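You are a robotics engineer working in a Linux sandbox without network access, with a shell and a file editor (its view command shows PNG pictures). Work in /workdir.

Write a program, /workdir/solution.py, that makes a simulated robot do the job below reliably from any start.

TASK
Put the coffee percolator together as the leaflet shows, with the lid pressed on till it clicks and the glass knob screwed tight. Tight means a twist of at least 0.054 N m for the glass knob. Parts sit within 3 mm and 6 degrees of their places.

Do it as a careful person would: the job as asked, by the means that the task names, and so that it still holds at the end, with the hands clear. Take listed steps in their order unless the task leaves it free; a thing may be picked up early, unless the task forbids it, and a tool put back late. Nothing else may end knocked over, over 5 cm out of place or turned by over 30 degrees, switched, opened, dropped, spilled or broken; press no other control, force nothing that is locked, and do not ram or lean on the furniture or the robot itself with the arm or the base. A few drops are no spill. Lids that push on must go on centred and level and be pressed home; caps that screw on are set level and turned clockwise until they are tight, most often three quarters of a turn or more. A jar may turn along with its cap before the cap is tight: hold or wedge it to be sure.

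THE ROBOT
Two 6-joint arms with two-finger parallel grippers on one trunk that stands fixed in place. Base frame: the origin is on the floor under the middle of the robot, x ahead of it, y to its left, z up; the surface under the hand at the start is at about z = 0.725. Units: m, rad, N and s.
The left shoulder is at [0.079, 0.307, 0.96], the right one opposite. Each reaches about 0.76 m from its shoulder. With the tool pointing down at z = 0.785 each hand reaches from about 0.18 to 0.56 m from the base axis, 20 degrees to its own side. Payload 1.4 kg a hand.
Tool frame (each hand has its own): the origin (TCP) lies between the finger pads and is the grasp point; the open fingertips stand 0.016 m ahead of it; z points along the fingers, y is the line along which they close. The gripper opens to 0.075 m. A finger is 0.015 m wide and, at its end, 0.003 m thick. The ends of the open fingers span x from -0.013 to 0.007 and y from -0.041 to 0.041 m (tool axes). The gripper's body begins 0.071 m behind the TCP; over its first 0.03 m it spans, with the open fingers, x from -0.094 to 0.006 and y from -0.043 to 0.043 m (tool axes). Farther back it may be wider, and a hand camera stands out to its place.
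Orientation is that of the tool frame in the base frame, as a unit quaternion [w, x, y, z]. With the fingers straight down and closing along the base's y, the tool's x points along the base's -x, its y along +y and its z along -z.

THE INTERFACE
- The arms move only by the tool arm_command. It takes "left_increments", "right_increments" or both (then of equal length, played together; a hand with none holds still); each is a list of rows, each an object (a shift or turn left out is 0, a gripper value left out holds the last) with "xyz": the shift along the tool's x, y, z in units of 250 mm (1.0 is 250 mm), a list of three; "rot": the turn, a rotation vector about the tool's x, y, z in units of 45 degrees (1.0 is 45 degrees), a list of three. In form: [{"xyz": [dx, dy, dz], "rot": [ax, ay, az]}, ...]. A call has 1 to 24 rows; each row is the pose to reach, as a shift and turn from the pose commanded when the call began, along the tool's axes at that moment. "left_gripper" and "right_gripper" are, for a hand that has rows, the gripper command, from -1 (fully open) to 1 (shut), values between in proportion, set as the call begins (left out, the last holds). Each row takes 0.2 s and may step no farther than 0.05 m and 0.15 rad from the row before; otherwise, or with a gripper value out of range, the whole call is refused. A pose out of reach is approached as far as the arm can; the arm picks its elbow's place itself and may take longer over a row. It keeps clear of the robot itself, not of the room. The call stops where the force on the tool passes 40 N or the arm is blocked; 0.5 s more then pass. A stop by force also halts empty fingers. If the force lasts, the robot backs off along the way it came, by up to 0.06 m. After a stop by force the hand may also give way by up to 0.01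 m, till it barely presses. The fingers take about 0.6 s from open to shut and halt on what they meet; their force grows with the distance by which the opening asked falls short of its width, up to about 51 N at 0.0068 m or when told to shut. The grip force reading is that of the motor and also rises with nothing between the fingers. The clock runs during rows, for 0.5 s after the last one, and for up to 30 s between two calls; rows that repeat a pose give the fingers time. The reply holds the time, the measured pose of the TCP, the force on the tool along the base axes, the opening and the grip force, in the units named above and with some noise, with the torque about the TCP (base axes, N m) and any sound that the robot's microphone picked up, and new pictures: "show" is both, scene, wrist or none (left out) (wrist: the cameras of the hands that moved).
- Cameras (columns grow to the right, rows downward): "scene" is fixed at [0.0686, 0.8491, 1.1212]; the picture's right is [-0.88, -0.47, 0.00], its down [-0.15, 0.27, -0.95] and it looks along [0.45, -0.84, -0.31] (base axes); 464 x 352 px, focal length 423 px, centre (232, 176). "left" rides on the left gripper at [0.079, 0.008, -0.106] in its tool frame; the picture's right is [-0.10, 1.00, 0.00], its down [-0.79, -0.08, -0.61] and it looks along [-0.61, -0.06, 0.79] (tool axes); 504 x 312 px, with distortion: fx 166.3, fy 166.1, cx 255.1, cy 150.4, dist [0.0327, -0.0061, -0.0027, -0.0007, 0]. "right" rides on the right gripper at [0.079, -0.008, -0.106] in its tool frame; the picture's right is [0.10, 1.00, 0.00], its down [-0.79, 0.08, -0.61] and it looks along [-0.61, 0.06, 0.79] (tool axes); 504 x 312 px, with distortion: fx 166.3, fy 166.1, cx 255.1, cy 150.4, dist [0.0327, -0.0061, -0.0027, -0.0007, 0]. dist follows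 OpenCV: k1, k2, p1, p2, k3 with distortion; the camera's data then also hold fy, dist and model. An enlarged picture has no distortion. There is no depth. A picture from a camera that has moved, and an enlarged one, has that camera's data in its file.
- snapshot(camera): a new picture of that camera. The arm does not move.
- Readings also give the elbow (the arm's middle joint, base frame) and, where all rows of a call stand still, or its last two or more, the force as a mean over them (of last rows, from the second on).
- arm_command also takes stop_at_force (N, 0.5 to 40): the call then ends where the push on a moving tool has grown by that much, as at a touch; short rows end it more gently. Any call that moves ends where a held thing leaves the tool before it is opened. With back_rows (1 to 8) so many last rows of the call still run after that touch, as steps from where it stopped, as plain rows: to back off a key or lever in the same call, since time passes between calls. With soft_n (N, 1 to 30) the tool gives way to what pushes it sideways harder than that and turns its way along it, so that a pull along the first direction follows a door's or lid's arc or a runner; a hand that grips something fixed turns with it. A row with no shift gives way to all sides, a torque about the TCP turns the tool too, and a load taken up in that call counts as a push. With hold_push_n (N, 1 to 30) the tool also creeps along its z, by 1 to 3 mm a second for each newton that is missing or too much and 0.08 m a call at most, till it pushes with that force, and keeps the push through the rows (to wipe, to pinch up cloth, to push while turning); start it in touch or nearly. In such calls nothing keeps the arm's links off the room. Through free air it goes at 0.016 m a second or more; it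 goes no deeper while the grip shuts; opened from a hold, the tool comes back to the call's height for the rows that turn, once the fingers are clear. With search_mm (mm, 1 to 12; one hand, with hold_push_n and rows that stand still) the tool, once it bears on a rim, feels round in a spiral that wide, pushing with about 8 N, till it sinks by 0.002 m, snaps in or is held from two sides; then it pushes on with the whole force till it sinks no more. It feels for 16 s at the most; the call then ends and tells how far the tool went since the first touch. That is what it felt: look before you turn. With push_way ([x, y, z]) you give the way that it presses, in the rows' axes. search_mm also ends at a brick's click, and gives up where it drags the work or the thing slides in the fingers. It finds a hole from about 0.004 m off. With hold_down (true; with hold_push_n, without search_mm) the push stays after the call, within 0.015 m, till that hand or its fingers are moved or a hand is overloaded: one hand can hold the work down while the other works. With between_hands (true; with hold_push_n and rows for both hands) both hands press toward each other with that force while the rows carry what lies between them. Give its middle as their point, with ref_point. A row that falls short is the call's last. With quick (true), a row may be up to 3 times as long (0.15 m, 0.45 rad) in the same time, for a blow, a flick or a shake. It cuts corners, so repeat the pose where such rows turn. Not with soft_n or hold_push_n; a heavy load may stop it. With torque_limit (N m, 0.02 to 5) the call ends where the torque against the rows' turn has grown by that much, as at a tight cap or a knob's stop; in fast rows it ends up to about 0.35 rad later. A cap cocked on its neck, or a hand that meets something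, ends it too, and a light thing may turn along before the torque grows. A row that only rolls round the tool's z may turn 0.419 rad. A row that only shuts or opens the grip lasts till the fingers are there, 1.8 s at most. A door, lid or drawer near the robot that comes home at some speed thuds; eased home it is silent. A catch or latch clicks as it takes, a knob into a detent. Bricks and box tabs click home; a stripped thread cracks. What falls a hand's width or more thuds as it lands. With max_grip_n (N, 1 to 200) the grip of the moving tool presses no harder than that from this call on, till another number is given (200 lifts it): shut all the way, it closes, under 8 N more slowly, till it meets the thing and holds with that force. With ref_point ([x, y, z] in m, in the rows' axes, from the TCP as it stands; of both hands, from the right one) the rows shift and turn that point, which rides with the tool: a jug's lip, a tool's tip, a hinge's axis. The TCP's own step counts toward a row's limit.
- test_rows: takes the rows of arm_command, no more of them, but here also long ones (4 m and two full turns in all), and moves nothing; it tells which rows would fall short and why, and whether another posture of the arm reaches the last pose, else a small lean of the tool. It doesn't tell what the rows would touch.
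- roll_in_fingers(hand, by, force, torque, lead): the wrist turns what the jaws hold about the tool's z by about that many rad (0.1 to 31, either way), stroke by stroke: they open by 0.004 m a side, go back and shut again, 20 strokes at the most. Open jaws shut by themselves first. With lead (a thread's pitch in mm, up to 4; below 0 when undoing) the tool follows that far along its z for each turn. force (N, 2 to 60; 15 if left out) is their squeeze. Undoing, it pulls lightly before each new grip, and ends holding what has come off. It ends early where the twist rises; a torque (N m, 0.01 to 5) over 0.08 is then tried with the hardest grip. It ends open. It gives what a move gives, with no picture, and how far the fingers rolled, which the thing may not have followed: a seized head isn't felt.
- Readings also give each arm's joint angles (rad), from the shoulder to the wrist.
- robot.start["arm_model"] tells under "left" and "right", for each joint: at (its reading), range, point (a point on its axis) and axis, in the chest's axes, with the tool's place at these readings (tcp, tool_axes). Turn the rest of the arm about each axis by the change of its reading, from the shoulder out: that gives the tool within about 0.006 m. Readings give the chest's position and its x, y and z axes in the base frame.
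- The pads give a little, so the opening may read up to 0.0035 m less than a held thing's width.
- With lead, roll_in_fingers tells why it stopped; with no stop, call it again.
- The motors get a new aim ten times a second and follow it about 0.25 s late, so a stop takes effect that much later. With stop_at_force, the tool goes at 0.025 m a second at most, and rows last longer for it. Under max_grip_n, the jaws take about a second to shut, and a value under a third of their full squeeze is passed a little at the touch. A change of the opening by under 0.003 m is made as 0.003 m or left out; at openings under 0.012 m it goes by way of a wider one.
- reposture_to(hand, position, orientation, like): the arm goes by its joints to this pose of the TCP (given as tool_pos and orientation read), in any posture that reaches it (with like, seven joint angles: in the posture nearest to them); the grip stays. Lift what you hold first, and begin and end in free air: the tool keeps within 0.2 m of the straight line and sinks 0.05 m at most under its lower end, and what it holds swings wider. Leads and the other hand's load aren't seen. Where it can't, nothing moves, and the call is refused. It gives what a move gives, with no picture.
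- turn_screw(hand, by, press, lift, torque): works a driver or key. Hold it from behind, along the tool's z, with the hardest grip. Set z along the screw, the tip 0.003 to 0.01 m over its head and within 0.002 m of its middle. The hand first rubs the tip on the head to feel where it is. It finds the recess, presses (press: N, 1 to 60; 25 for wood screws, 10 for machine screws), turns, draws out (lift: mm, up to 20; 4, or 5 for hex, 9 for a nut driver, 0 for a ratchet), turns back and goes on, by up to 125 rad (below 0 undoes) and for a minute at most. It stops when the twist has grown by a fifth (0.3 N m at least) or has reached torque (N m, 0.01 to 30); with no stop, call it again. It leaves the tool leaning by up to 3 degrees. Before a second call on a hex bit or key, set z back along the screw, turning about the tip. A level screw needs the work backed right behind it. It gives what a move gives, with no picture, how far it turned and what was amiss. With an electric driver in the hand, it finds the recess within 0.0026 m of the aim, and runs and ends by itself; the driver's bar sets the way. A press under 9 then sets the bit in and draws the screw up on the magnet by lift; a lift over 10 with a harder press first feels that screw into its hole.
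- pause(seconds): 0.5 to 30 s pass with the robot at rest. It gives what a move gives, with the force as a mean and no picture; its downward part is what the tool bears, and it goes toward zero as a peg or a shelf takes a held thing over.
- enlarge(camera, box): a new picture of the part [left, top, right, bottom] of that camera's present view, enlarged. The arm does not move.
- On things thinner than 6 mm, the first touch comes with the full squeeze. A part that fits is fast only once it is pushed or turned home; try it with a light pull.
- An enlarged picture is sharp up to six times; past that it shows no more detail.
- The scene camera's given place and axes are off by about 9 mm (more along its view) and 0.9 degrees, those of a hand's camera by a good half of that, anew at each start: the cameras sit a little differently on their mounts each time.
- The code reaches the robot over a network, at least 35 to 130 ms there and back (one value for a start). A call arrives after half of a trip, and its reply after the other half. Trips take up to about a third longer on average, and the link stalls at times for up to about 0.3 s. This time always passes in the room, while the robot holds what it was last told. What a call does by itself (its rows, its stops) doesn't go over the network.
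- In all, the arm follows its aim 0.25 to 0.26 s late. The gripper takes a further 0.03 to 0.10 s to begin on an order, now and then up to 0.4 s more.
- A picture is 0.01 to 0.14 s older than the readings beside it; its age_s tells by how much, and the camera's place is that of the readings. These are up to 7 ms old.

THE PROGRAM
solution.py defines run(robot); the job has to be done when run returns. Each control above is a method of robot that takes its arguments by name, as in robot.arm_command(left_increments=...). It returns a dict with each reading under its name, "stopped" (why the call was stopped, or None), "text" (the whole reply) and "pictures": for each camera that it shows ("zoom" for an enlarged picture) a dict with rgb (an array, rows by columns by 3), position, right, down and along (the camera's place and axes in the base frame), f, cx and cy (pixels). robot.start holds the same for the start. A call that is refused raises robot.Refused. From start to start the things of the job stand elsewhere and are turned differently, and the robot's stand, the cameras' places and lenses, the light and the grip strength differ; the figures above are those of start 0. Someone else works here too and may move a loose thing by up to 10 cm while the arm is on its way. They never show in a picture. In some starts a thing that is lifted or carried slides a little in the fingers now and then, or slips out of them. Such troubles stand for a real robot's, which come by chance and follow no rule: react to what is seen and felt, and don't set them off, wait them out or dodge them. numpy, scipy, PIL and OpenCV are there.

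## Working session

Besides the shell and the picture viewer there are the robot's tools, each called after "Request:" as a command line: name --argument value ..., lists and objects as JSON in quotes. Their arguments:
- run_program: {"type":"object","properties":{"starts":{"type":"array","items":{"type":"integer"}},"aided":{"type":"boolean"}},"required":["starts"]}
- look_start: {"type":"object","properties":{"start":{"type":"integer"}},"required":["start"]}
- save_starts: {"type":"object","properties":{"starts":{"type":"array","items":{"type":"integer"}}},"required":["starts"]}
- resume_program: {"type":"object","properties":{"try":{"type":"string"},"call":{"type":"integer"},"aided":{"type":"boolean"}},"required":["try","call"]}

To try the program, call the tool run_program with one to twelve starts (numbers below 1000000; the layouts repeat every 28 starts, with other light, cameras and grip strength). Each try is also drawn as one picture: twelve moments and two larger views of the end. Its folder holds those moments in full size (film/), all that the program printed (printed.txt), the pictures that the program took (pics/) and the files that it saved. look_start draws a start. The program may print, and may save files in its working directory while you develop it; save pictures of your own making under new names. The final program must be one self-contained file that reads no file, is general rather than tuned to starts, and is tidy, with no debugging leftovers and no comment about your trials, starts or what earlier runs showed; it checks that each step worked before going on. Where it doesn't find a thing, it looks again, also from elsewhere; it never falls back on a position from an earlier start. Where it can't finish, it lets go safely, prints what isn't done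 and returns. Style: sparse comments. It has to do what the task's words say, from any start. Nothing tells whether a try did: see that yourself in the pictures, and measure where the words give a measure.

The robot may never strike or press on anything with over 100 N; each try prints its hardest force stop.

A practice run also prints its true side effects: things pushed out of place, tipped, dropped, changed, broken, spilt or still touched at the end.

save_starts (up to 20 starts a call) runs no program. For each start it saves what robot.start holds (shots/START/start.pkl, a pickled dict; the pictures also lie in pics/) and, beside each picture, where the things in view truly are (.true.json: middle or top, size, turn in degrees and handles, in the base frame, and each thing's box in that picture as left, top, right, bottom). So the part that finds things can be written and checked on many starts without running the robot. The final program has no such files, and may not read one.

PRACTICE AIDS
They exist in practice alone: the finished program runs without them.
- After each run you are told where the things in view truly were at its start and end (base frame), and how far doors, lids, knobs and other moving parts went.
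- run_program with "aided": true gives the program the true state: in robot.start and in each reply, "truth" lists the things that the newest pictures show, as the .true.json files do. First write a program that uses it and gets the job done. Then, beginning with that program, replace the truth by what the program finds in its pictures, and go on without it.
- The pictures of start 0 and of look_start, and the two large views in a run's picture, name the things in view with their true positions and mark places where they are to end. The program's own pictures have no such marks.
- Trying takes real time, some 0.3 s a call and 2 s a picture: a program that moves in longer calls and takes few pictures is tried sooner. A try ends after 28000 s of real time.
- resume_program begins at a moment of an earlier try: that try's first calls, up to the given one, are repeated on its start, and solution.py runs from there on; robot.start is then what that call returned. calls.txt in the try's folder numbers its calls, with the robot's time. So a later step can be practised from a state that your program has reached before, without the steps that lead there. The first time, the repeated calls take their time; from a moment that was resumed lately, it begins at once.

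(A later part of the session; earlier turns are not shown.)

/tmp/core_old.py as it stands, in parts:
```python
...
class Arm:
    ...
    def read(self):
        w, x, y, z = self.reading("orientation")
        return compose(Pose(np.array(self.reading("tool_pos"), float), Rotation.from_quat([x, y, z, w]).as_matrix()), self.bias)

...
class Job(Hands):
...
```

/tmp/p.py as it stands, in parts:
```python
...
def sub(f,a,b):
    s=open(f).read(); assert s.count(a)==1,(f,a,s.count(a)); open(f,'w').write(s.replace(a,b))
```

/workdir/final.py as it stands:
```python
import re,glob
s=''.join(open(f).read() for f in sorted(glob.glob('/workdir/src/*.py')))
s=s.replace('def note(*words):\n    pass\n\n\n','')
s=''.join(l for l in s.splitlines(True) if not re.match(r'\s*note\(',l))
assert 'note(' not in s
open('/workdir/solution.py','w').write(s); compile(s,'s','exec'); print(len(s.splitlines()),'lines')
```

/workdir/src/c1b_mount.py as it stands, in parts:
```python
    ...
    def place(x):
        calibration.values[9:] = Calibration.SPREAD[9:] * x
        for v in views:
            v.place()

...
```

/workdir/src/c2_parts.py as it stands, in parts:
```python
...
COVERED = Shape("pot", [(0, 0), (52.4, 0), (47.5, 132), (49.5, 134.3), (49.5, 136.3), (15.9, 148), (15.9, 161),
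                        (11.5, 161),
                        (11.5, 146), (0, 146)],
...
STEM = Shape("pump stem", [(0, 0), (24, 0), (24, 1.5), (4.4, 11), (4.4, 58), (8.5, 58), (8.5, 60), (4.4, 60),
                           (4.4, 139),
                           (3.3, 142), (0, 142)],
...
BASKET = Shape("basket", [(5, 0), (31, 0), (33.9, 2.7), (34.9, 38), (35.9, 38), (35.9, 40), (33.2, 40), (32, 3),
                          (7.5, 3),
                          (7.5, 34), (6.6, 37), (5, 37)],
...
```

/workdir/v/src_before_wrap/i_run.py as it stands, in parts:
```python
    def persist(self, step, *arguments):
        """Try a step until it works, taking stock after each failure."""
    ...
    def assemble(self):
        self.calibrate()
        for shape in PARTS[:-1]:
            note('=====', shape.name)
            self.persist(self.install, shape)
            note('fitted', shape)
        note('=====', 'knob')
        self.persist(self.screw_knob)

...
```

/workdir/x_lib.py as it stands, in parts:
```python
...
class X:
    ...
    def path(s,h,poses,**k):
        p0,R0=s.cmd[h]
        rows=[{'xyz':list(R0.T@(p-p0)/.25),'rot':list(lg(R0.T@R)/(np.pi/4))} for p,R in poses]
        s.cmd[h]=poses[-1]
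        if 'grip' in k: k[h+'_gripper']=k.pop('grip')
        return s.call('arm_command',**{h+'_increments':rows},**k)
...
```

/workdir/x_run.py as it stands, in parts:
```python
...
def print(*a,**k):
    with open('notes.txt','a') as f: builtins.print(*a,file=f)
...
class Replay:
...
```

```bash
cd /workdir && cat > /tmp/e.py <<'EOF'
import sys,re; sys.path.insert(0,'/tmp')
from p import sub
s=open('src/c2_parts.py').read()
s=re.sub(r'\n {24}\(11\.5, 161\),\n {24}','\n'+' '*24+'(11.5, 161), ',s)
s=re.sub(r'\n {27}\(4\.4, 139\),\n {27}','\n'+' '*27+'(4.4, 139), ',s)
s=re.sub(r'\n {26}\(7\.5, 3\),\n {26}','\n'+' '*26+'(7.5, 3), ',s)
open('src/c2_parts.py','w').write(s)
sub('src/i_run.py','''            self.persist(self.install, shape)
''','''            self.persist(self.install, shape)
            print(f"The {shape.name} is in its place.")
''')
EOF
python3 /tmp/e.py; sed -n 1,50p src/c2_parts.py; cat src/c1b_mount.py; awk 'length>120{print FILENAME":"FNR":"$0}' src/*.py; ./build.sh
cat v/src_before_wrap/*.py > /tmp/core_old.py; cat > x_q12.py <<'EOF'
import sys,importlib.util
if sys.argv[1]=='old':
    sp=importlib.util.spec_from_file_location('core','/tmp/core_old.py'); m=importlib.util.module_from_spec(sp); sys.modules['core']=m; sp.loader.exec_module(m)
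from x_run import *
os.makedirs('/tmp/rp'+sys.argv[1],exist_ok=True); os.chdir('/tmp/rp'+sys.argv[1]); open('notes.txt','w')
R=ROBOT[0]=Replay('/workdir/runs/032_start88',0); J=JOB[0]=core.Job(R)
try: J.assemble()
except KeyboardInterrupt as e: builtins.print('end',e)
EOF
export OMP_NUM_THREADS=1; (timeout 330 python3 x_q12.py old & timeout 330 python3 x_q12.py new; wait); wc -l /tmp/rpold/notes.txt /tmp/rpnew/notes.txt; diff <(sed -E 's/ [0-9]+s\]/]/' /tmp/rpold/notes.txt) <(sed -E 's/ [0-9]+s\]/]/' /tmp/rpnew/notes.txt) | head
```

```text
# ---------------------------------------------------------------- the parts
# A grip is its height on the part, the width there, and how far it lies behind the fingertips; the first is best.

ENDWISE = -1  # in place of a height: the part is gripped by its two ends
POT = Shape("pot", [(0, 0), (52.4, 0), (47.5, 132), (48.1, 132), (48.1, 135), (45.1, 135), (49.5, 5), (0, 5)],
            [(48.1, 135), (45.1, 135), (52.4, 0)], [(52.4, 2, 47.5, 130)])
COVERED = Shape("pot", [(0, 0), (52.4, 0), (47.5, 132), (49.5, 134.3), (49.5, 136.3), (15.9, 148), (15.9, 161),
                        (11.5, 161), (11.5, 146), (0, 146)],
                [(49.5, 136.3), (15.9, 161), (11.5, 161), (15.9, 148), (52.4, 0)],
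                [(52.4, 2, 47.5, 125), (15.9, 149, 15.9, 160)])
HANDLE = MM * np.array([(66, 121), (79, 118), (88, 104), (87, 85), (87, 67), (86, 50)])
SPOUT = MM * np.array([(-57, 45), (-64, 66), (-70, 88), (-77, 109), (-86, 126)])
STEM = Shape("pump stem", [(0, 0), (24, 0), (24, 1.5), (4.4, 11), (4.4, 58), (8.5, 58), (8.5, 60), (4.4, 60),
                           (4.4, 139), (3.3, 142), (0, 142)],
             [(24.1, 1), (8.5, 59.8), (2.3, 142)], [(4.45, 13, 4.45, 56), (4.45, 62, 4.45, 138)],
             [(126, 9, 10), (85, 9, 5), (110, 9, 3), (42, 9, 7), (1, 48, 7)])
SPRING = Shape("spring", [(5.6, 0), (7.1, 0), (7.1, 16), (5.6, 16)],
               [(7.3, 15), (5.8, 15), (7.3, 0.5)], [(7.1, 1, 7.1, 15)],
               [(12.5, 15, 4), (8, 15, 3), (8, 15, 1.5), (ENDWISE, 16.5, 3), (ENDWISE, 16.5, 1)],
               blur=0.3, texture=4, underside=[(7.3, 1), (5.8, 1), (7.3, 15.5)])
BASKET = Shape("basket", [(5, 0), (31, 0), (33.9, 2.7), (34.9, 38), (35.9, 38), (35.9, 40), (33.2, 40), (32, 3),
                          (7.5, 3), (7.5, 34), (6.6, 37), (5, 37)],
               [(35.9, 40), (33.2, 40), (33.9, 2.7), (6.6, 37), (5, 37)], [(33.9, 4, 34.9, 37)], [(27, 15, 8)])
DISC = Shape("filter disc", [(9.4, 0), (28.4, 0), (28.4, 2.4), (12.3, 2.4), (12.3, 11), (9.4, 11)],
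             [(28.4, 1.9), (12.3, 2.4), (12.3, 11), (9.4, 11)], [(12.3, 3, 12.3, 10)], [(8.5, 25, 2), (9.5, 25, 2)])
PLATE = Shape("spreader plate", [(5.2, 0), (31, 0), (31, 5), (37.4, 5), (37.4, 6.9), (8.9, 6.9), (8.9, 18), (6.5, 18),
                                 (5.2, 16.4)],
              [(37.4, 6.9), (8.9, 18), (5.2, 16.4), (8.9, 6.9)], [(8.9, 8, 8.9, 17)], [(14, 18, 3), (15, 18, 3)])
LID = Shape("lid", [(11.5, 18), (42, 6), (42, 0), (44.5, 0), (44.5, 6.3), (49.5, 6.3), (49.5, 8.3), (15.9, 20),
                    (15.9, 33), (11.5, 33)],
            [(49.5, 8.3), (15.9, 33), (11.5, 33), (15.9, 20)], [(15.9, 21, 15.9, 32)], [(28, 32, 4), (29, 32, 4)])
KNOB = Shape("glass knob", [(0, 0), (10, 0), (10, 7), (15.4, 7), (15.3, 20), (11.5, 28), (5, 31), (0, 31)],
             [(10.1, 7), (15.2, 7), (11.4, 27.8)],
             [(10.4, 1, 10.4, 6.5), (15.2, 8, 15.1, 20), (15.1, 20, 11.4, 27.8), (11.4, 27.8, 4.8, 31)],
             [(16, 31, 6), (15, 31, 5), (ENDWISE, 31, 5)], blur=0.5, clear=True,
             underside=[(10.2, 0.3), (15.2, 7), (11.4, 27.8), (4.8, 31)])
PARTS = (STEM, SPRING, BASKET, DISC, PLATE, LID, KNOB)
THREADED = (SPRING, BASKET, DISC, PLATE)
SEEN = 0.42  # the least score of a fit that counts as the part
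TORQUE = 0.1  # N m, well over the 0.054 that counts as tight

# The height of each part's foot over the pot's foot once it is in place.
SEAT = {STEM: 0.004, SPRING: 0.065, BASKET: 0.081, DISC: 0.084, PLATE: 0.115, LID: 0.128, KNOB: 0.154}
# The same, where the part waits to be measured before it goes in.
STAGE = {STEM: 0.143, SPRING: 0.16, BASKET: 0.17, DISC: 0.17, PLATE: 0.172, LID: 0.165, KNOB: 0.18}
STEM_TIP = SEAT[STEM] + STEM.height
# The tilts (degrees) at which a part can come to rest.
RESTS = {STEM: (0, 98), SPRING: (0, 90), KNOB: (0, 52, 90, 116, 156, 180)}


# ---------------------------------------------------------------- calibration of a camera's mount

# A finger's outline as its camera sees it (mm, y from the pad's face): along the pad, and along the back.
FINGER_OUTLINE = ([(6.7, 0.1, 16), (-4.1, 0.1, 16), (-15.3, 0.1, 4), (-23, 0.1, -8), (-31.9, 0.1, -24)],
                  [(6.7, 0.1, 16), (6.7, 2.9, 16), (6.7, 5, 4), (6.7, 7.75, -11.25), (6.7, 13.5, -25),
                   (6.7, 18.9, -38)])


def finger_outline(view):
    lines = [(MM * np.array(line) + [0, view.gap / 2, 0]) * [1, side, 1] for line in FINGER_OUTLINE for side in (-1, 1)]
    pieces = [(a, b) for line in lines for a, b in zip(line, line[1:])]
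    points = np.vstack([np.linspace(a, b, 9)[1:-1] for a, b in pieces])
    tangents = np.repeat([unit(b - a) for a, b in pieces], 7, 0)
    return view.tool.p + points @ view.tool.R.T, tangents @ view.tool.R.T


def calibrate_mount(views, calibration):
    """Place the camera on the hand so that the fingers show where they are. Returns the share of edges that fit."""
    def place(x):
        calibration.values[9:] = Calibration.SPREAD[9:] * x
        for v in views:
            v.place()

    place(np.zeros(6))
    shifts = lattice([15 * MM] * 3, MM)
    scores = sum(sweep(v, edge_field(v, 3), *finger_outline(v), shifts @ v.tool.R.T) for v in views)
    x = np.r_[0, 0, 0, -shifts[scores.argmax()] / Calibration.SPREAD[12:]]
    for reach in (12, 8, 6, 4, 3, 2.5, 2.5):
        place(x)
        edges = [find_edges(v, *finger_outline(v), reach, max(1, reach / 5)) for v in views]
        uv, n, offset, strength = (np.concatenate(column) for column in zip(*edges))
        J = []
        for e in 0.01 * np.eye(6):
            place(x + e)
            J.append(((np.vstack([v.project(finger_outline(v)[0]) for v in views]) - uv) * n).sum(1) / 0.01)
        J, step = np.array(J).T, np.zeros(6)
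        for _ in range(4):
            w = 0.3 * strength / ((0.25 * reach) ** 2 + (offset - J @ step) ** 2)
            step = np.linalg.solve(J.T @ (J * w[:, None]) + np.eye(6), J.T @ (w * offset) - x)
        x += step
    place(x)
    return np.mean(strength * np.exp(-(offset / 1.5) ** 2))
end (171, 'arm_command')
end (171, 'arm_command')
  61 /tmp/rpold/notes.txt
  62 /tmp/rpnew/notes.txt
 123 total
55a56
> The pump stem is in its place.
```

```bash
cd /workdir && python3 final.py && cp solution.py v/solution_038.py && cp core.py v/core_038.py && grep -n -E "open\(|import |note|truth|pickle|while " solution.py
```

```text
2100 lines
2:from collections import namedtuple
3:from contextlib import suppress
4:from copy import copy
6:import cv2
7:import numpy as np
8:from scipy.linalg import block_diag
9:from scipy.spatial.transform import Rotation
1896:        """The lowest that the held part's foot can go while the opened fingers stay clear."""
```

Request:
run_program --starts '[14,15,16,17,18,19,20,21,22,23]'

```text
start 14: the program ran to its end; ended at 966 s after 572 calls; force stops 0; side effects: none; picture: runs/038_start14/film.png
truly, at the start (base frame, m): percolator pot middle [0.425, 0.168, 0.792], turned -171.0 degrees; pump stem middle [0.481, 0.477, 0.804], turned -176.0 degrees; basket spring middle [0.559, -0.128, 0.741], turned -53.0 degrees; grounds basket middle [0.563, 0.336, 0.753], turned -124.0 degrees; filter disc middle [0.324, -0.103, 0.738], turned 43.0 degrees; spreader plate middle [0.573, 0.468, 0.742], turned -95.0 degrees; percolator lid middle [0.376, -0.218, 0.749], turned 169.0 degrees; glass knob middle [0.537, -0.255, 0.74], turned -156.0 degrees; teal prep board middle [0.465, -0.104, 0.729], turned -81.0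 degrees; blue prep board middle [0.471, 0.412, 0.729], turned -88.0 degrees; yellow beaker middle [0.535, -0.35, 0.769], turned -90.0 degrees; green beaker middle [0.63, -0.305, 0.769], turned -90.0 degrees
truly, at the end (base frame, m): percolator pot middle [0.426, 0.167, 0.792], turned -180.0 degrees; pump stem middle [0.429, 0.168, 0.8], turned 136.0 degrees; grounds basket middle [0.43, 0.168, 0.826], turned -141.0 degrees; spreader plate middle [0.429, 0.168, 0.849], turned -132.0 degrees; percolator lid middle [0.429, 0.167, 0.87], turned -151.0 degrees; glass knob middle [0.429, 0.167, 0.895], turned -125.0 degrees; blue prep board middle [0.471, 0.412, 0.729], turned -88.0 degrees; yellow beaker middle [0.535, -0.35, 0.769], turned -90.0 degrees; yellow beaker lid middle [0.525, -0.455, 0.735], turned -90.0 degrees; teal prep board middle [0.465, -0.104, 0.729], turned -81.0 degrees; green beaker lid middle [0.525, -0.55, 0.735], turned -90.0 degrees; green beaker middle [0.63, -0.305, 0.769], turned -90.0 degrees; purple beaker lid middle [0.525, -0.645, 0.735], turned -90.0 degrees
The pump stem is in its place.
The spring is in its place.
The basket is in its place.
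The filter disc is in its place.
The spreader plate is in its place.
The lid is in its place.
The percolator is put together: the lid is pressed home and the knob is tight.

start 15: the program ran to its end; ended at 1259 s after 834 calls; force stops 0; side effects: none; picture: runs/038_start15/film.png
truly, at the start (base frame, m): percolator pot middle [0.535, 0.1, 0.792], turned -161.0 degrees; pump stem middle [0.435, 0.443, 0.804], turned 7.0 degrees; basket spring middle [0.692, -0.244, 0.741], turned 172.0 degrees; grounds basket middle [0.513, 0.37, 0.753], turned -10.0 degrees; filter disc middle [0.497, -0.07, 0.737], turned -46.0 degrees; spreader plate middle [0.517, 0.475, 0.742], turned -69.0 degrees; percolator lid middle [0.671, -0.081, 0.749], turned 135.0 degrees; glass knob middle [0.421, -0.181, 0.74], turned 130.0 degrees; blue prep board middle [0.551, 0.372, 0.729], turned -82.0 degrees; teal prep board middle [0.625, -0.174, 0.729], turned -84.0 degrees
truly, at the end (base frame, m): percolator pot middle [0.536, 0.097, 0.792], turned -170.0 degrees; spreader plate middle [0.538, 0.096, 0.849], turned -140.0 degrees; percolator lid middle [0.538, 0.097, 0.87], turned 141.0 degrees; glass knob middle [0.538, 0.097, 0.895], turned 143.0 degrees; blue prep board middle [0.551, 0.372, 0.729], turned -82.0 degrees; yellow beaker middle [0.685, -0.4, 0.769], turned -90.0 degrees
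The pump stem is in its place.
A step did not work: the grip on the spring missed.
The spring is in its place.
The basket is in its place.
The filter disc is in its place.
A step did not work: stopped in row 6 (left hand): the held thing left the tool; the commanded pose is now the measured one.
The spreader plate is in its place.
The lid is in its place.
The percolator is put together: the lid is pressed home and the knob is tight.

start 16: the program ran to its end; ended at 1071 s after 671 calls; force stops 0; side effects: none; picture: runs/038_start16/film.png
truly, at the start (base frame, m): percolator pot middle [0.456, 0.116, 0.792], turned 147.0 degrees; pump stem middle [0.587, 0.174, 0.739], turned -4.0 degrees; basket spring middle [0.414, -0.038, 0.741], turned -179.0 degrees; grounds basket middle [0.378, 0.367, 0.753], turned 34.0 degrees; filter disc middle [0.318, -0.273, 0.73], turned -9.0 degrees; spreader plate middle [0.489, 0.448, 0.742], turned -67.0 degrees; percolator lid middle [0.494, -0.058, 0.749], turned 86.0 degrees; glass knob middle [0.623, -0.125, 0.748], turned 121.0 degrees; teal prep board middle [0.475, -0.13, 0.729], turned -91.0 degrees; blue prep board middle [0.471, 0.379, 0.729], turned -87.0 degrees; yellow beaker middle [0.585, -0.4, 0.769], turned -90.0 degrees
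truly, at the end (base frame, m): percolator pot middle [0.454, 0.118, 0.792], turned 139.0 degrees; pump stem middle [0.456, 0.115, 0.8], turned -50.0 degrees; grounds basket middle [0.456, 0.115, 0.826], turned -14.0 degrees; spreader plate middle [0.456, 0.115, 0.849], turned -127.0 degrees; percolator lid middle [0.456, 0.116, 0.87], turned 80.0 degrees; glass knob middle [0.456, 0.116, 0.895], turned 173.0 degrees; blue prep board middle [0.472, 0.379, 0.729], turned -87.0 degrees; yellow beaker middle [0.585, -0.4, 0.769], turned -90.0 degrees; teal prep board middle [0.475, -0.13, 0.729], turned -91.0 degrees; yellow beaker lid middle [0.575, -0.505, 0.735], turned -90.0 degrees; green beaker middle [0.68, -0.355, 0.769], turned -90.0 degrees; green beaker lid middle [0.575, -0.6, 0.735], turned -90.0 degrees
The pump stem is in its place.
The spring is in its place.
The basket is in its place.
The filter disc is in its place.
The spreader plate is in its place.
The lid is in its place.
The percolator is put together: the lid is pressed home and the knob is tight.

start 17: the program ran to its end; ended at 1404 s after 821 calls; force stops 0; side effects: none; picture: runs/038_start17/film.png
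truly, at the start (base frame, m): percolator pot middle [0.477, 0.122, 0.792], turned -36.0 degrees; pump stem middle [0.56, 0.376, 0.804], turned 149.0 degrees; basket spring middle [0.438, -0.277, 0.732], turned -180.0 degrees; grounds basket middle [0.321, 0.357, 0.753], turned -9.0 degrees; filter disc middle [0.275, -0.109, 0.738], turned -103.0 degrees; spreader plate middle [0.435, 0.462, 0.742], turned 79.0 degrees; percolator lid middle [0.451, -0.097, 0.749], turned -167.0 degrees; glass knob middle [0.544, -0.154, 0.748], turned 81.0 degrees; teal prep board middle [0.402, -0.153, 0.729], turned -91.0 degrees; blue prep board middle [0.415, 0.375, 0.729], turned -84.0 degrees; yellow beaker middle [0.535, -0.4, 0.769], turned -90.0 degrees; green beaker middle [0.63, -0.355, 0.769], turned -90.0 degrees
truly, at the end (base frame, m): percolator pot middle [0.477, 0.121, 0.792], turned -36.0 degrees; percolator lid middle [0.475, 0.123, 0.87], turned -138.0 degrees; glass knob middle [0.396, -0.149, 0.748], turned 96.0 degrees; blue prep board middle [0.415, 0.375, 0.729], turned -84.0 degrees; yellow beaker middle [0.535, -0.399, 0.769], turned -90.0 degrees; teal prep board middle [0.402, -0.153, 0.729], turned -91.0 degrees; yellow beaker lid middle [0.525, -0.505, 0.735], turned -90.0 degrees; green beaker middle [0.63, -0.355, 0.769], turned -90.0 degrees; green beaker lid middle [0.525, -0.6, 0.735], turned -90.0 degrees; purple beaker middle [0.725, -0.4, 0.769], turned -90.0 degrees
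The pump stem is in its place.
The spring is in its place.
The basket is in its place.
The filter disc is in its place.
The spreader plate is in its place.
The lid is in its place.
A step did not work: the glass knob is not where it was seen.
A step did not work: the glass knob is not where it was seen.
A step did not work: the glass knob is not where it was seen.
A step did not work: the glass knob is not where it was seen.
A step did not work: the glass knob is not where it was seen.
A step did not work: the glass knob is not where it was seen.
A step did not work: the glass knob is not where it was seen.
A step did not work: the glass knob is not where it was seen.
A step did not work: the glass knob is not where it was seen.
Stopped: the glass knob is not where it was seen. Not done: fitting the glass knob, screwing the knob tight.

start 18: the program ran to its end; ended at 1074 s after 657 calls; force stops 0; side effects: none; picture: runs/038_start18/film.png
truly, at the start (base frame, m): percolator pot middle [0.496, 0.052, 0.792], turned -161.0 degrees; pump stem middle [0.507, 0.25, 0.804], turned 108.0 degrees; basket spring middle [0.571, -0.182, 0.741], turned 2.0 degrees; grounds basket middle [0.639, 0.218, 0.749], turned -44.0 degrees; filter disc middle [0.547, -0.307, 0.738], turned 23.0 degrees; spreader plate middle [0.593, 0.366, 0.742], turned -99.0 degrees; percolator lid middle [0.49, -0.133, 0.749], turned -169.0 degrees; glass knob middle [0.631, -0.224, 0.748], turned 161.0 degrees; teal prep board middle [0.486, -0.227, 0.729], turned -90.0 degrees; blue prep board middle [0.48, 0.312, 0.729], turned -104.0 degrees; yellow beaker middle [0.585, -0.45, 0.769], turned -90.0 degrees
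truly, at the end (base frame, m): percolator pot middle [0.496, 0.05, 0.792], turned -169.0 degrees; spreader plate middle [0.5, 0.051, 0.849], turned -151.0 degrees; percolator lid middle [0.499, 0.05, 0.87], turned -151.0 degrees; glass knob middle [0.499, 0.05, 0.895], turned -148.0 degrees; blue prep board middle [0.48, 0.312, 0.729], turned -104.0 degrees; teal prep board middle [0.486, -0.227, 0.729], turned -90.0 degrees; yellow beaker middle [0.585, -0.45, 0.769], turned -90.0 degrees; yellow beaker lid middle [0.575, -0.555, 0.735], turned -90.0 degrees
The pump stem is in its place.
The spring is in its place.
The basket is in its place.
The filter disc is in its place.
The spreader plate is in its place.
A step did not work: the lid is not where it was seen.
The lid is in its place.
The percolator is put together: the lid is pressed home and the knob is tight.

start 19: the program ran to its end; ended at 874 s after 545 calls; force stops 0; side effects: none; picture: runs/038_start19/film.png
truly, at the start (base frame, m): percolator pot middle [0.442, 0.245, 0.792], turned -90.0 degrees; pump stem middle [0.487, 0.519, 0.804], turned 136.0 degrees; basket spring middle [0.328, 0.005, 0.741], turned -168.0 degrees; grounds basket middle [0.278, 0.501, 0.753], turned -143.0 degrees; filter disc middle [0.394, -0.175, 0.738], turned -21.0 degrees; spreader plate middle [0.388, 0.518, 0.742], turned 84.0 degrees; percolator lid middle [0.534, 0.038, 0.748], turned -19.0 degrees; glass knob middle [0.517, -0.177, 0.748], turned 1.0 degrees; teal prep board middle [0.476, -0.089, 0.729], turned -86.0 degrees; blue prep board middle [0.418, 0.476, 0.729], turned -95.0 degrees; yellow beaker middle [0.535, -0.3, 0.769], turned -90.0 degrees
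truly, at the end (base frame, m): percolator pot middle [0.446, 0.245, 0.792], turned -98.0 degrees; pump stem middle [0.445, 0.248, 0.8], turned 104.0 degrees; grounds basket middle [0.446, 0.248, 0.826], turned 143.0 degrees; spreader plate middle [0.446, 0.248, 0.849], turned 49.0 degrees; percolator lid middle [0.446, 0.248, 0.87], turned -12.0 degrees; glass knob middle [0.446, 0.248, 0.895], turned 68.0 degrees; blue prep board middle [0.418, 0.476, 0.729], turned -95.0 degrees; yellow beaker middle [0.535, -0.3, 0.769], turned -90.0 degrees; yellow beaker lid middle [0.525, -0.405, 0.735], turned -90.0 degrees; green beaker lid middle [0.525, -0.5, 0.735], turned -90.0 degrees; teal prep board middle [0.476, -0.089, 0.729], turned -86.0 degrees; purple beaker lid middle [0.525, -0.595, 0.735], turned -90.0 degrees; green beaker middle [0.63, -0.255, 0.769], turned -90.0 degrees
The pump stem is in its place.
The spring is in its place.
The basket is in its place.
The filter disc is in its place.
The spreader plate is in its place.
The lid is in its place.
The percolator is put together: the lid is pressed home and the knob is tight.

start 20: the program ran to its end; ended at 1192 s after 696 calls; force stops 0; side effects: none; picture: runs/038_start20/film.png
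truly, at the start (base frame, m): percolator pot middle [0.455, 0.105, 0.792], turned 174.0 degrees; pump stem middle [0.434, 0.363, 0.804], turned -90.0 degrees; basket spring middle [0.345, -0.045, 0.741], turned 171.0 degrees; grounds basket middle [0.28, 0.315, 0.753], turned -87.0 degrees; filter disc middle [0.22, -0.035, 0.735], turned -79.0 degrees; spreader plate middle [0.496, 0.466, 0.742], turned -46.0 degrees; percolator lid middle [0.516, -0.237, 0.748], turned 168.0 degrees; glass knob middle [0.273, -0.205, 0.748], turned -98.0 degrees; teal prep board middle [0.399, -0.13, 0.729], turned -81.0 degrees; blue prep board middle [0.394, 0.38, 0.729], turned -96.0 degrees; yellow beaker middle [0.485, -0.4, 0.769], turned -90.0 degrees; green beaker middle [0.58, -0.355, 0.769], turned -90.0 degrees
truly, at the end (base frame, m): percolator pot middle [0.455, 0.105, 0.792], turned 174.0 degrees; pump stem middle [0.456, 0.105, 0.8], turned -120.0 degrees; grounds basket middle [0.456, 0.105, 0.826], turned 175.0 degrees; filter disc middle [0.22, -0.035, 0.735], turned -79.0 degrees; spreader plate middle [0.349, -0.069, 0.742], turned 178.0 degrees; percolator lid middle [0.516, -0.237, 0.748], turned 168.0 degrees; glass knob middle [0.273, -0.206, 0.748], turned -98.0 degrees; blue prep board middle [0.394, 0.38, 0.729], turned -96.0 degrees; yellow beaker middle [0.485, -0.4, 0.769], turned -90.0 degrees; yellow beaker lid middle [0.475, -0.505, 0.735], turned -90.0 degrees; teal prep board middle [0.399, -0.13, 0.729], turned -81.0 degrees; green beaker middle [0.58, -0.355, 0.769], turned -90.0 degrees; green beaker lid middle [0.475, -0.6, 0.735], turned -90.0 degrees; purple beaker middle [0.675, -0.4, 0.769], turned -90.0 degrees
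The pump stem is in its place.
The spring is in its place.
The basket is in its place.
A step did not work: the filter disc is not where it was seen.
A step did not work: the glass knob is not where it was seen.
A step did not work: the filter disc is not where it was seen.
A step did not work: the filter disc is not where it was seen.
A step did not work: the filter disc is not where it was seen.
A step did not work: the filter disc is not where it was seen.
A step did not work: the filter disc is not where it was seen.
A step did not work: the filter disc is not where it was seen.
A step did not work: the filter disc is not where it was seen.
Stopped: the filter disc is not where it was seen. Not done: fitting the filter disc, fitting the spreader plate, fitting the lid, fitting the glass knob, screwing the knob tight.

start 21: the program ran to its end; ended at 972 s after 590 calls; force stops 0; side effects: none; picture: runs/038_start21/film.png
truly, at the start (base frame, m): percolator pot middle [0.357, 0.101, 0.792], turned 109.0 degrees; pump stem middle [0.533, 0.41, 0.804], turned 151.0 degrees; basket spring middle [0.308, -0.063, 0.741], turned 71.0 degrees; grounds basket middle [0.432, 0.284, 0.753], turned -171.0 degrees; filter disc middle [0.297, -0.272, 0.736], turned 79.0 degrees; spreader plate middle [0.409, 0.403, 0.742], turned 163.0 degrees; percolator lid middle [0.496, -0.108, 0.749], turned -152.0 degrees; glass knob middle [0.39, -0.348, 0.741], turned -4.0 degrees; teal prep board middle [0.444, -0.162, 0.729], turned -94.0 degrees; yellow beaker middle [0.535, -0.4, 0.769], turned -90.0 degrees; blue prep board middle [0.478, 0.337, 0.729], turned -88.0 degrees
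truly, at the end (base frame, m): percolator pot middle [0.359, 0.101, 0.792], turned 100.0 degrees; spreader plate middle [0.36, 0.098, 0.849], turned 116.0 degrees; percolator lid middle [0.36, 0.098, 0.87], turned -174.0 degrees; glass knob middle [0.36, 0.098, 0.895], turned -75.0 degrees; blue prep board middle [0.478, 0.337, 0.729], turned -88.0 degrees; yellow beaker middle [0.535, -0.4, 0.769], turned -90.0 degrees; teal prep board middle [0.444, -0.162, 0.729], turned -94.0 degrees; yellow beaker lid middle [0.525, -0.505, 0.735], turned -90.0 degrees; green beaker middle [0.63, -0.355, 0.769], turned -90.0 degrees; green beaker lid middle [0.525, -0.6, 0.735], turned -90.0 degrees
The pump stem is in its place.
The spring is in its place.
The basket is in its place.
The filter disc is in its place.
A step did not work: stopped in row 5 (left hand): the held thing left the tool; the commanded pose is now the measured one.
The spreader plate is in its place.
The lid is in its place.
The percolator is put together: the lid is pressed home and the knob is tight.

start 22: the program ran to its end; ended at 1286 s after 918 calls; force stops 0; side effects: none; picture: runs/038_start22/film.png
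truly, at the start (base frame, m): percolator pot middle [0.403, 0.078, 0.792], turned -147.0 degrees; pump stem middle [0.569, 0.276, 0.804], turned -49.0 degrees; basket spring middle [0.264, -0.178, 0.733], turned -148.0 degrees; grounds basket middle [0.424, 0.288, 0.753], turned -115.0 degrees; filter disc middle [0.547, -0.259, 0.738], turned -146.0 degrees; spreader plate middle [0.553, 0.385, 0.742], turned 122.0 degrees; percolator lid middle [0.528, -0.135, 0.749], turned -25.0 degrees; glass knob middle [0.419, -0.206, 0.748], turned 32.0 degrees; teal prep board middle [0.44, -0.182, 0.729], turned -84.0 degrees; blue prep board middle [0.438, 0.344, 0.729], turned -90.0 degrees; yellow beaker middle [0.535, -0.4, 0.769], turned -90.0 degrees; green beaker middle [0.63, -0.355, 0.769], turned -90.0 degrees; yellow beaker lid middle [0.525, -0.505, 0.735], turned -90.0 degrees
truly, at the end (base frame, m): percolator pot middle [0.403, 0.078, 0.792], turned -147.0 degrees; pump stem middle [0.404, 0.08, 0.8], turned -71.0 degrees; basket spring middle [0.264, -0.178, 0.733], turned -148.0 degrees; grounds basket middle [0.424, 0.288, 0.753], turned -115.0 degrees; filter disc middle [0.547, -0.259, 0.738], turned -146.0 degrees; spreader plate middle [0.553, 0.385, 0.742], turned 122.0 degrees; percolator lid middle [0.528, -0.135, 0.749], turned -25.0 degrees; glass knob middle [0.419, -0.206, 0.748], turned 32.0 degrees; blue prep board middle [0.438, 0.344, 0.729], turned -90.0 degrees; yellow beaker middle [0.535, -0.4, 0.769], turned -90.0 degrees; teal prep board middle [0.44, -0.182, 0.729], turned -84.0 degrees; yellow beaker lid middle [0.525, -0.505, 0.735], turned -90.0 degrees; green beaker middle [0.63, -0.355, 0.769], turned -90.0 degrees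; green beaker lid middle [0.525, -0.6, 0.735], turned -90.0 degrees
The pump stem is in its place.
A step did not work: the spring is not where it was seen.
A step did not work: the spring is not where it was seen.
A step did not work: the spring is not where it was seen.
A step did not work: the spring is not where it was seen.
A step did not work: the spring is not where it was seen.
A step did not work: the spring is not where it was seen.
A step did not work: the spring is not where it was seen.
A step did not work: the spring is not where it was seen.
A step did not work: the spring is not where it was seen.
Stopped: the spring is not where it was seen. Not done: fitting the spring, fitting the basket, fitting the filter disc, fitting the spreader plate, fitting the lid, fitting the glass knob, screwing the knob tight.

start 23: the program ran to its end; ended at 2659 s after 1210 calls; force stops 0; side effects: none; picture: runs/038_start23/film.png
truly, at the start (base frame, m): percolator pot middle [0.371, 0.13, 0.792], turned -153.0 degrees; pump stem middle [0.518, 0.238, 0.739], turned 1.0 degrees; basket spring middle [0.403, -0.034, 0.741], turned 117.0 degrees; grounds basket middle [0.265, 0.426, 0.753], turned 11.0 degrees; filter disc middle [0.42, -0.173, 0.738], turned -10.0 degrees; spreader plate middle [0.459, 0.467, 0.742], turned 162.0 degrees; percolator lid middle [0.298, -0.092, 0.749], turned -87.0 degrees; glass knob middle [0.495, -0.213, 0.748], turned 127.0 degrees; teal prep board middle [0.395, -0.142, 0.729], turned -90.0 degrees; yellow beaker middle [0.485, -0.35, 0.769], turned -90.0 degrees; green beaker middle [0.58, -0.305, 0.769], turned -90.0 degrees; blue prep board middle [0.377, 0.436, 0.729], turned -85.0 degrees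; yellow beaker lid middle [0.475, -0.455, 0.735], turned -90.0 degrees
truly, at the end (base frame, m): percolator pot middle [0.368, 0.129, 0.792], turned -159.0 degrees; spreader plate middle [0.372, 0.132, 0.849], turned 108.0 degrees; percolator lid middle [0.371, 0.13, 0.87], turned -66.0 degrees; glass knob middle [0.371, 0.13, 0.895], turned 163.0 degrees; blue prep board middle [0.377, 0.436, 0.729], turned -85.0 degrees; yellow beaker middle [0.485, -0.35, 0.769], turned -90.0 degrees; yellow beaker lid middle [0.475, -0.455, 0.735], turned -90.0 degrees; teal prep board middle [0.395, -0.142, 0.729], turned -90.0 degrees; green beaker lid middle [0.475, -0.55, 0.735], turned -90.0 degrees; green beaker middle [0.58, -0.305, 0.769], turned -90.0 degrees; purple beaker lid middle [0.475, -0.645, 0.735], turned -90.0 degrees
A step did not work: the pump stem is not where it was seen.
A step did not work: the grip on the pump stem missed.
A step did not work: the pump stem is not where it was seen.
A step did not work: the pump stem is not where it was seen.
A step did not work: the pump stem is not where it was seen.
A step did not work: the pump stem is not where it was seen.
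A step did not work: the pump stem is not where it was seen.
A step did not work: the pump stem is not where it was seen.
The pump stem is in its place.
The spring is in its place.
The basket is in its place.
The filter disc is in its place.
The spreader plate is in its place.
The lid is in its place.
A step did not work: the glass knob is not where it was seen.
A step did not work: the glass knob is not where it was seen.
The percolator is put together: the lid is pressed home and the knob is tight.
```

```bash
cd /workdir; ls; ls runs | tail -15; ls runs/038_start17 runs/038_start17/pics | head -60; wc -l src/*.py
```

```text
__pycache__
build.sh
core.py
det.pkl
fin.pkl
final.py
mont.py
nn.sh
nt.sh
parts.pkl
pics
runs
shots
solution.py
src
start0
tr.py
use.sh
v
x_ba.py
x_ba2.py
x_ba3.py
x_cam.py
x_cam2.py
x_collect.py
x_d1.py
x_d2.py
x_d3.py
x_d4.py
x_d5.py
x_data.py
x_dev.py
x_dim.py
x_e1.py
x_e2.py
x_e3.py
x_e9.py
x_fe.py
x_fin.py
x_full.py
x_g1.py
x_g2.py
x_g3.py
x_g4.py
x_g5.py
x_g6.py
x_g7.py
x_g8.py
x_hys.py
x_k1.py
x_k2.py
x_k3.py
x_knob.py
x_l1.py
x_l2.py
x_l3.py
x_l4.py
x_l5.py
x_l6.py
x_l7.py
x_l8.py
x_l9.py
x_lib.py
x_m1.py
x_n1.py
x_n2.py
x_n3.py
x_n4.py
x_n5.py
x_p1.py
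x_p2.py
x_part.py
x_q1.py
x_q10.py
x_q11.py
x_q12.py
x_q2.py
x_q3.py
x_q4.py
x_q5.py
x_q6.py
x_q7.py
x_q8.py
x_q9.py
x_r1.py
x_r2.py
x_r3.py
x_r4.py
x_r5.py
x_r6.py
x_r7.py
x_r8.py
x_r9.py
x_run.py
x_s1.py
x_scan.py
x_show.py
x_side.py
x_t1.py
x_t10.py
x_t11.py
x_t12.py
x_t13.py
x_t14.py
x_t2.py
x_t3.py
x_t4.py
x_t5.py
x_t6.py
x_t7.py
x_t8.py
x_t9.py
033_start123
034_start95
035_start123
036_start95
037_start123
038_start14
038_start15
038_start16
038_start17
038_start18
038_start19
038_start20
038_start21
038_start22
038_start23
runs/038_start17:
calls.txt
film
film.png
pics
printed.txt
solution.py

runs/038_start17/pics:
000_left.json
000_left.png
000_right.json
000_right.png
000_scene.json
000_scene.png
004_zoom.json
004_zoom.png
007_zoom.json
007_zoom.png
012_zoom.json
012_zoom.png
016_zoom.json
016_zoom.png
020_left.json
020_left.png
021_right.json
021_right.png
023_left.json
023_left.png
024_right.json
024_right.png
027_left.json
027_left.png
028_right.json
028_right.png
030_left.json
030_left.png
031_right.json
031_right.png
034_left.json
034_left.png
035_right.json
035_right.png
037_left.json
037_left.png
038_right.json
038_right.png
040_left.json
040_left.png
041_right.json
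041_right.png
044_left.json
044_left.png
045_right.json
045_right.png
050_zoom.json
050_zoom.png
055_zoom.json
055_zoom.png
059_zoom.json
   165 src/a_base.py
   192 src/b_view.py
   272 src/c1_fit.py
    44 src/c1b_mount.py
    52 src/c2_parts.py
   171 src/d_arm.py
   437 src/e_world.py
   139 src/f_find.py
   322 src/g_hands.py
   285 src/h_job.py
    52 src/i_run.py
  2131 total
```

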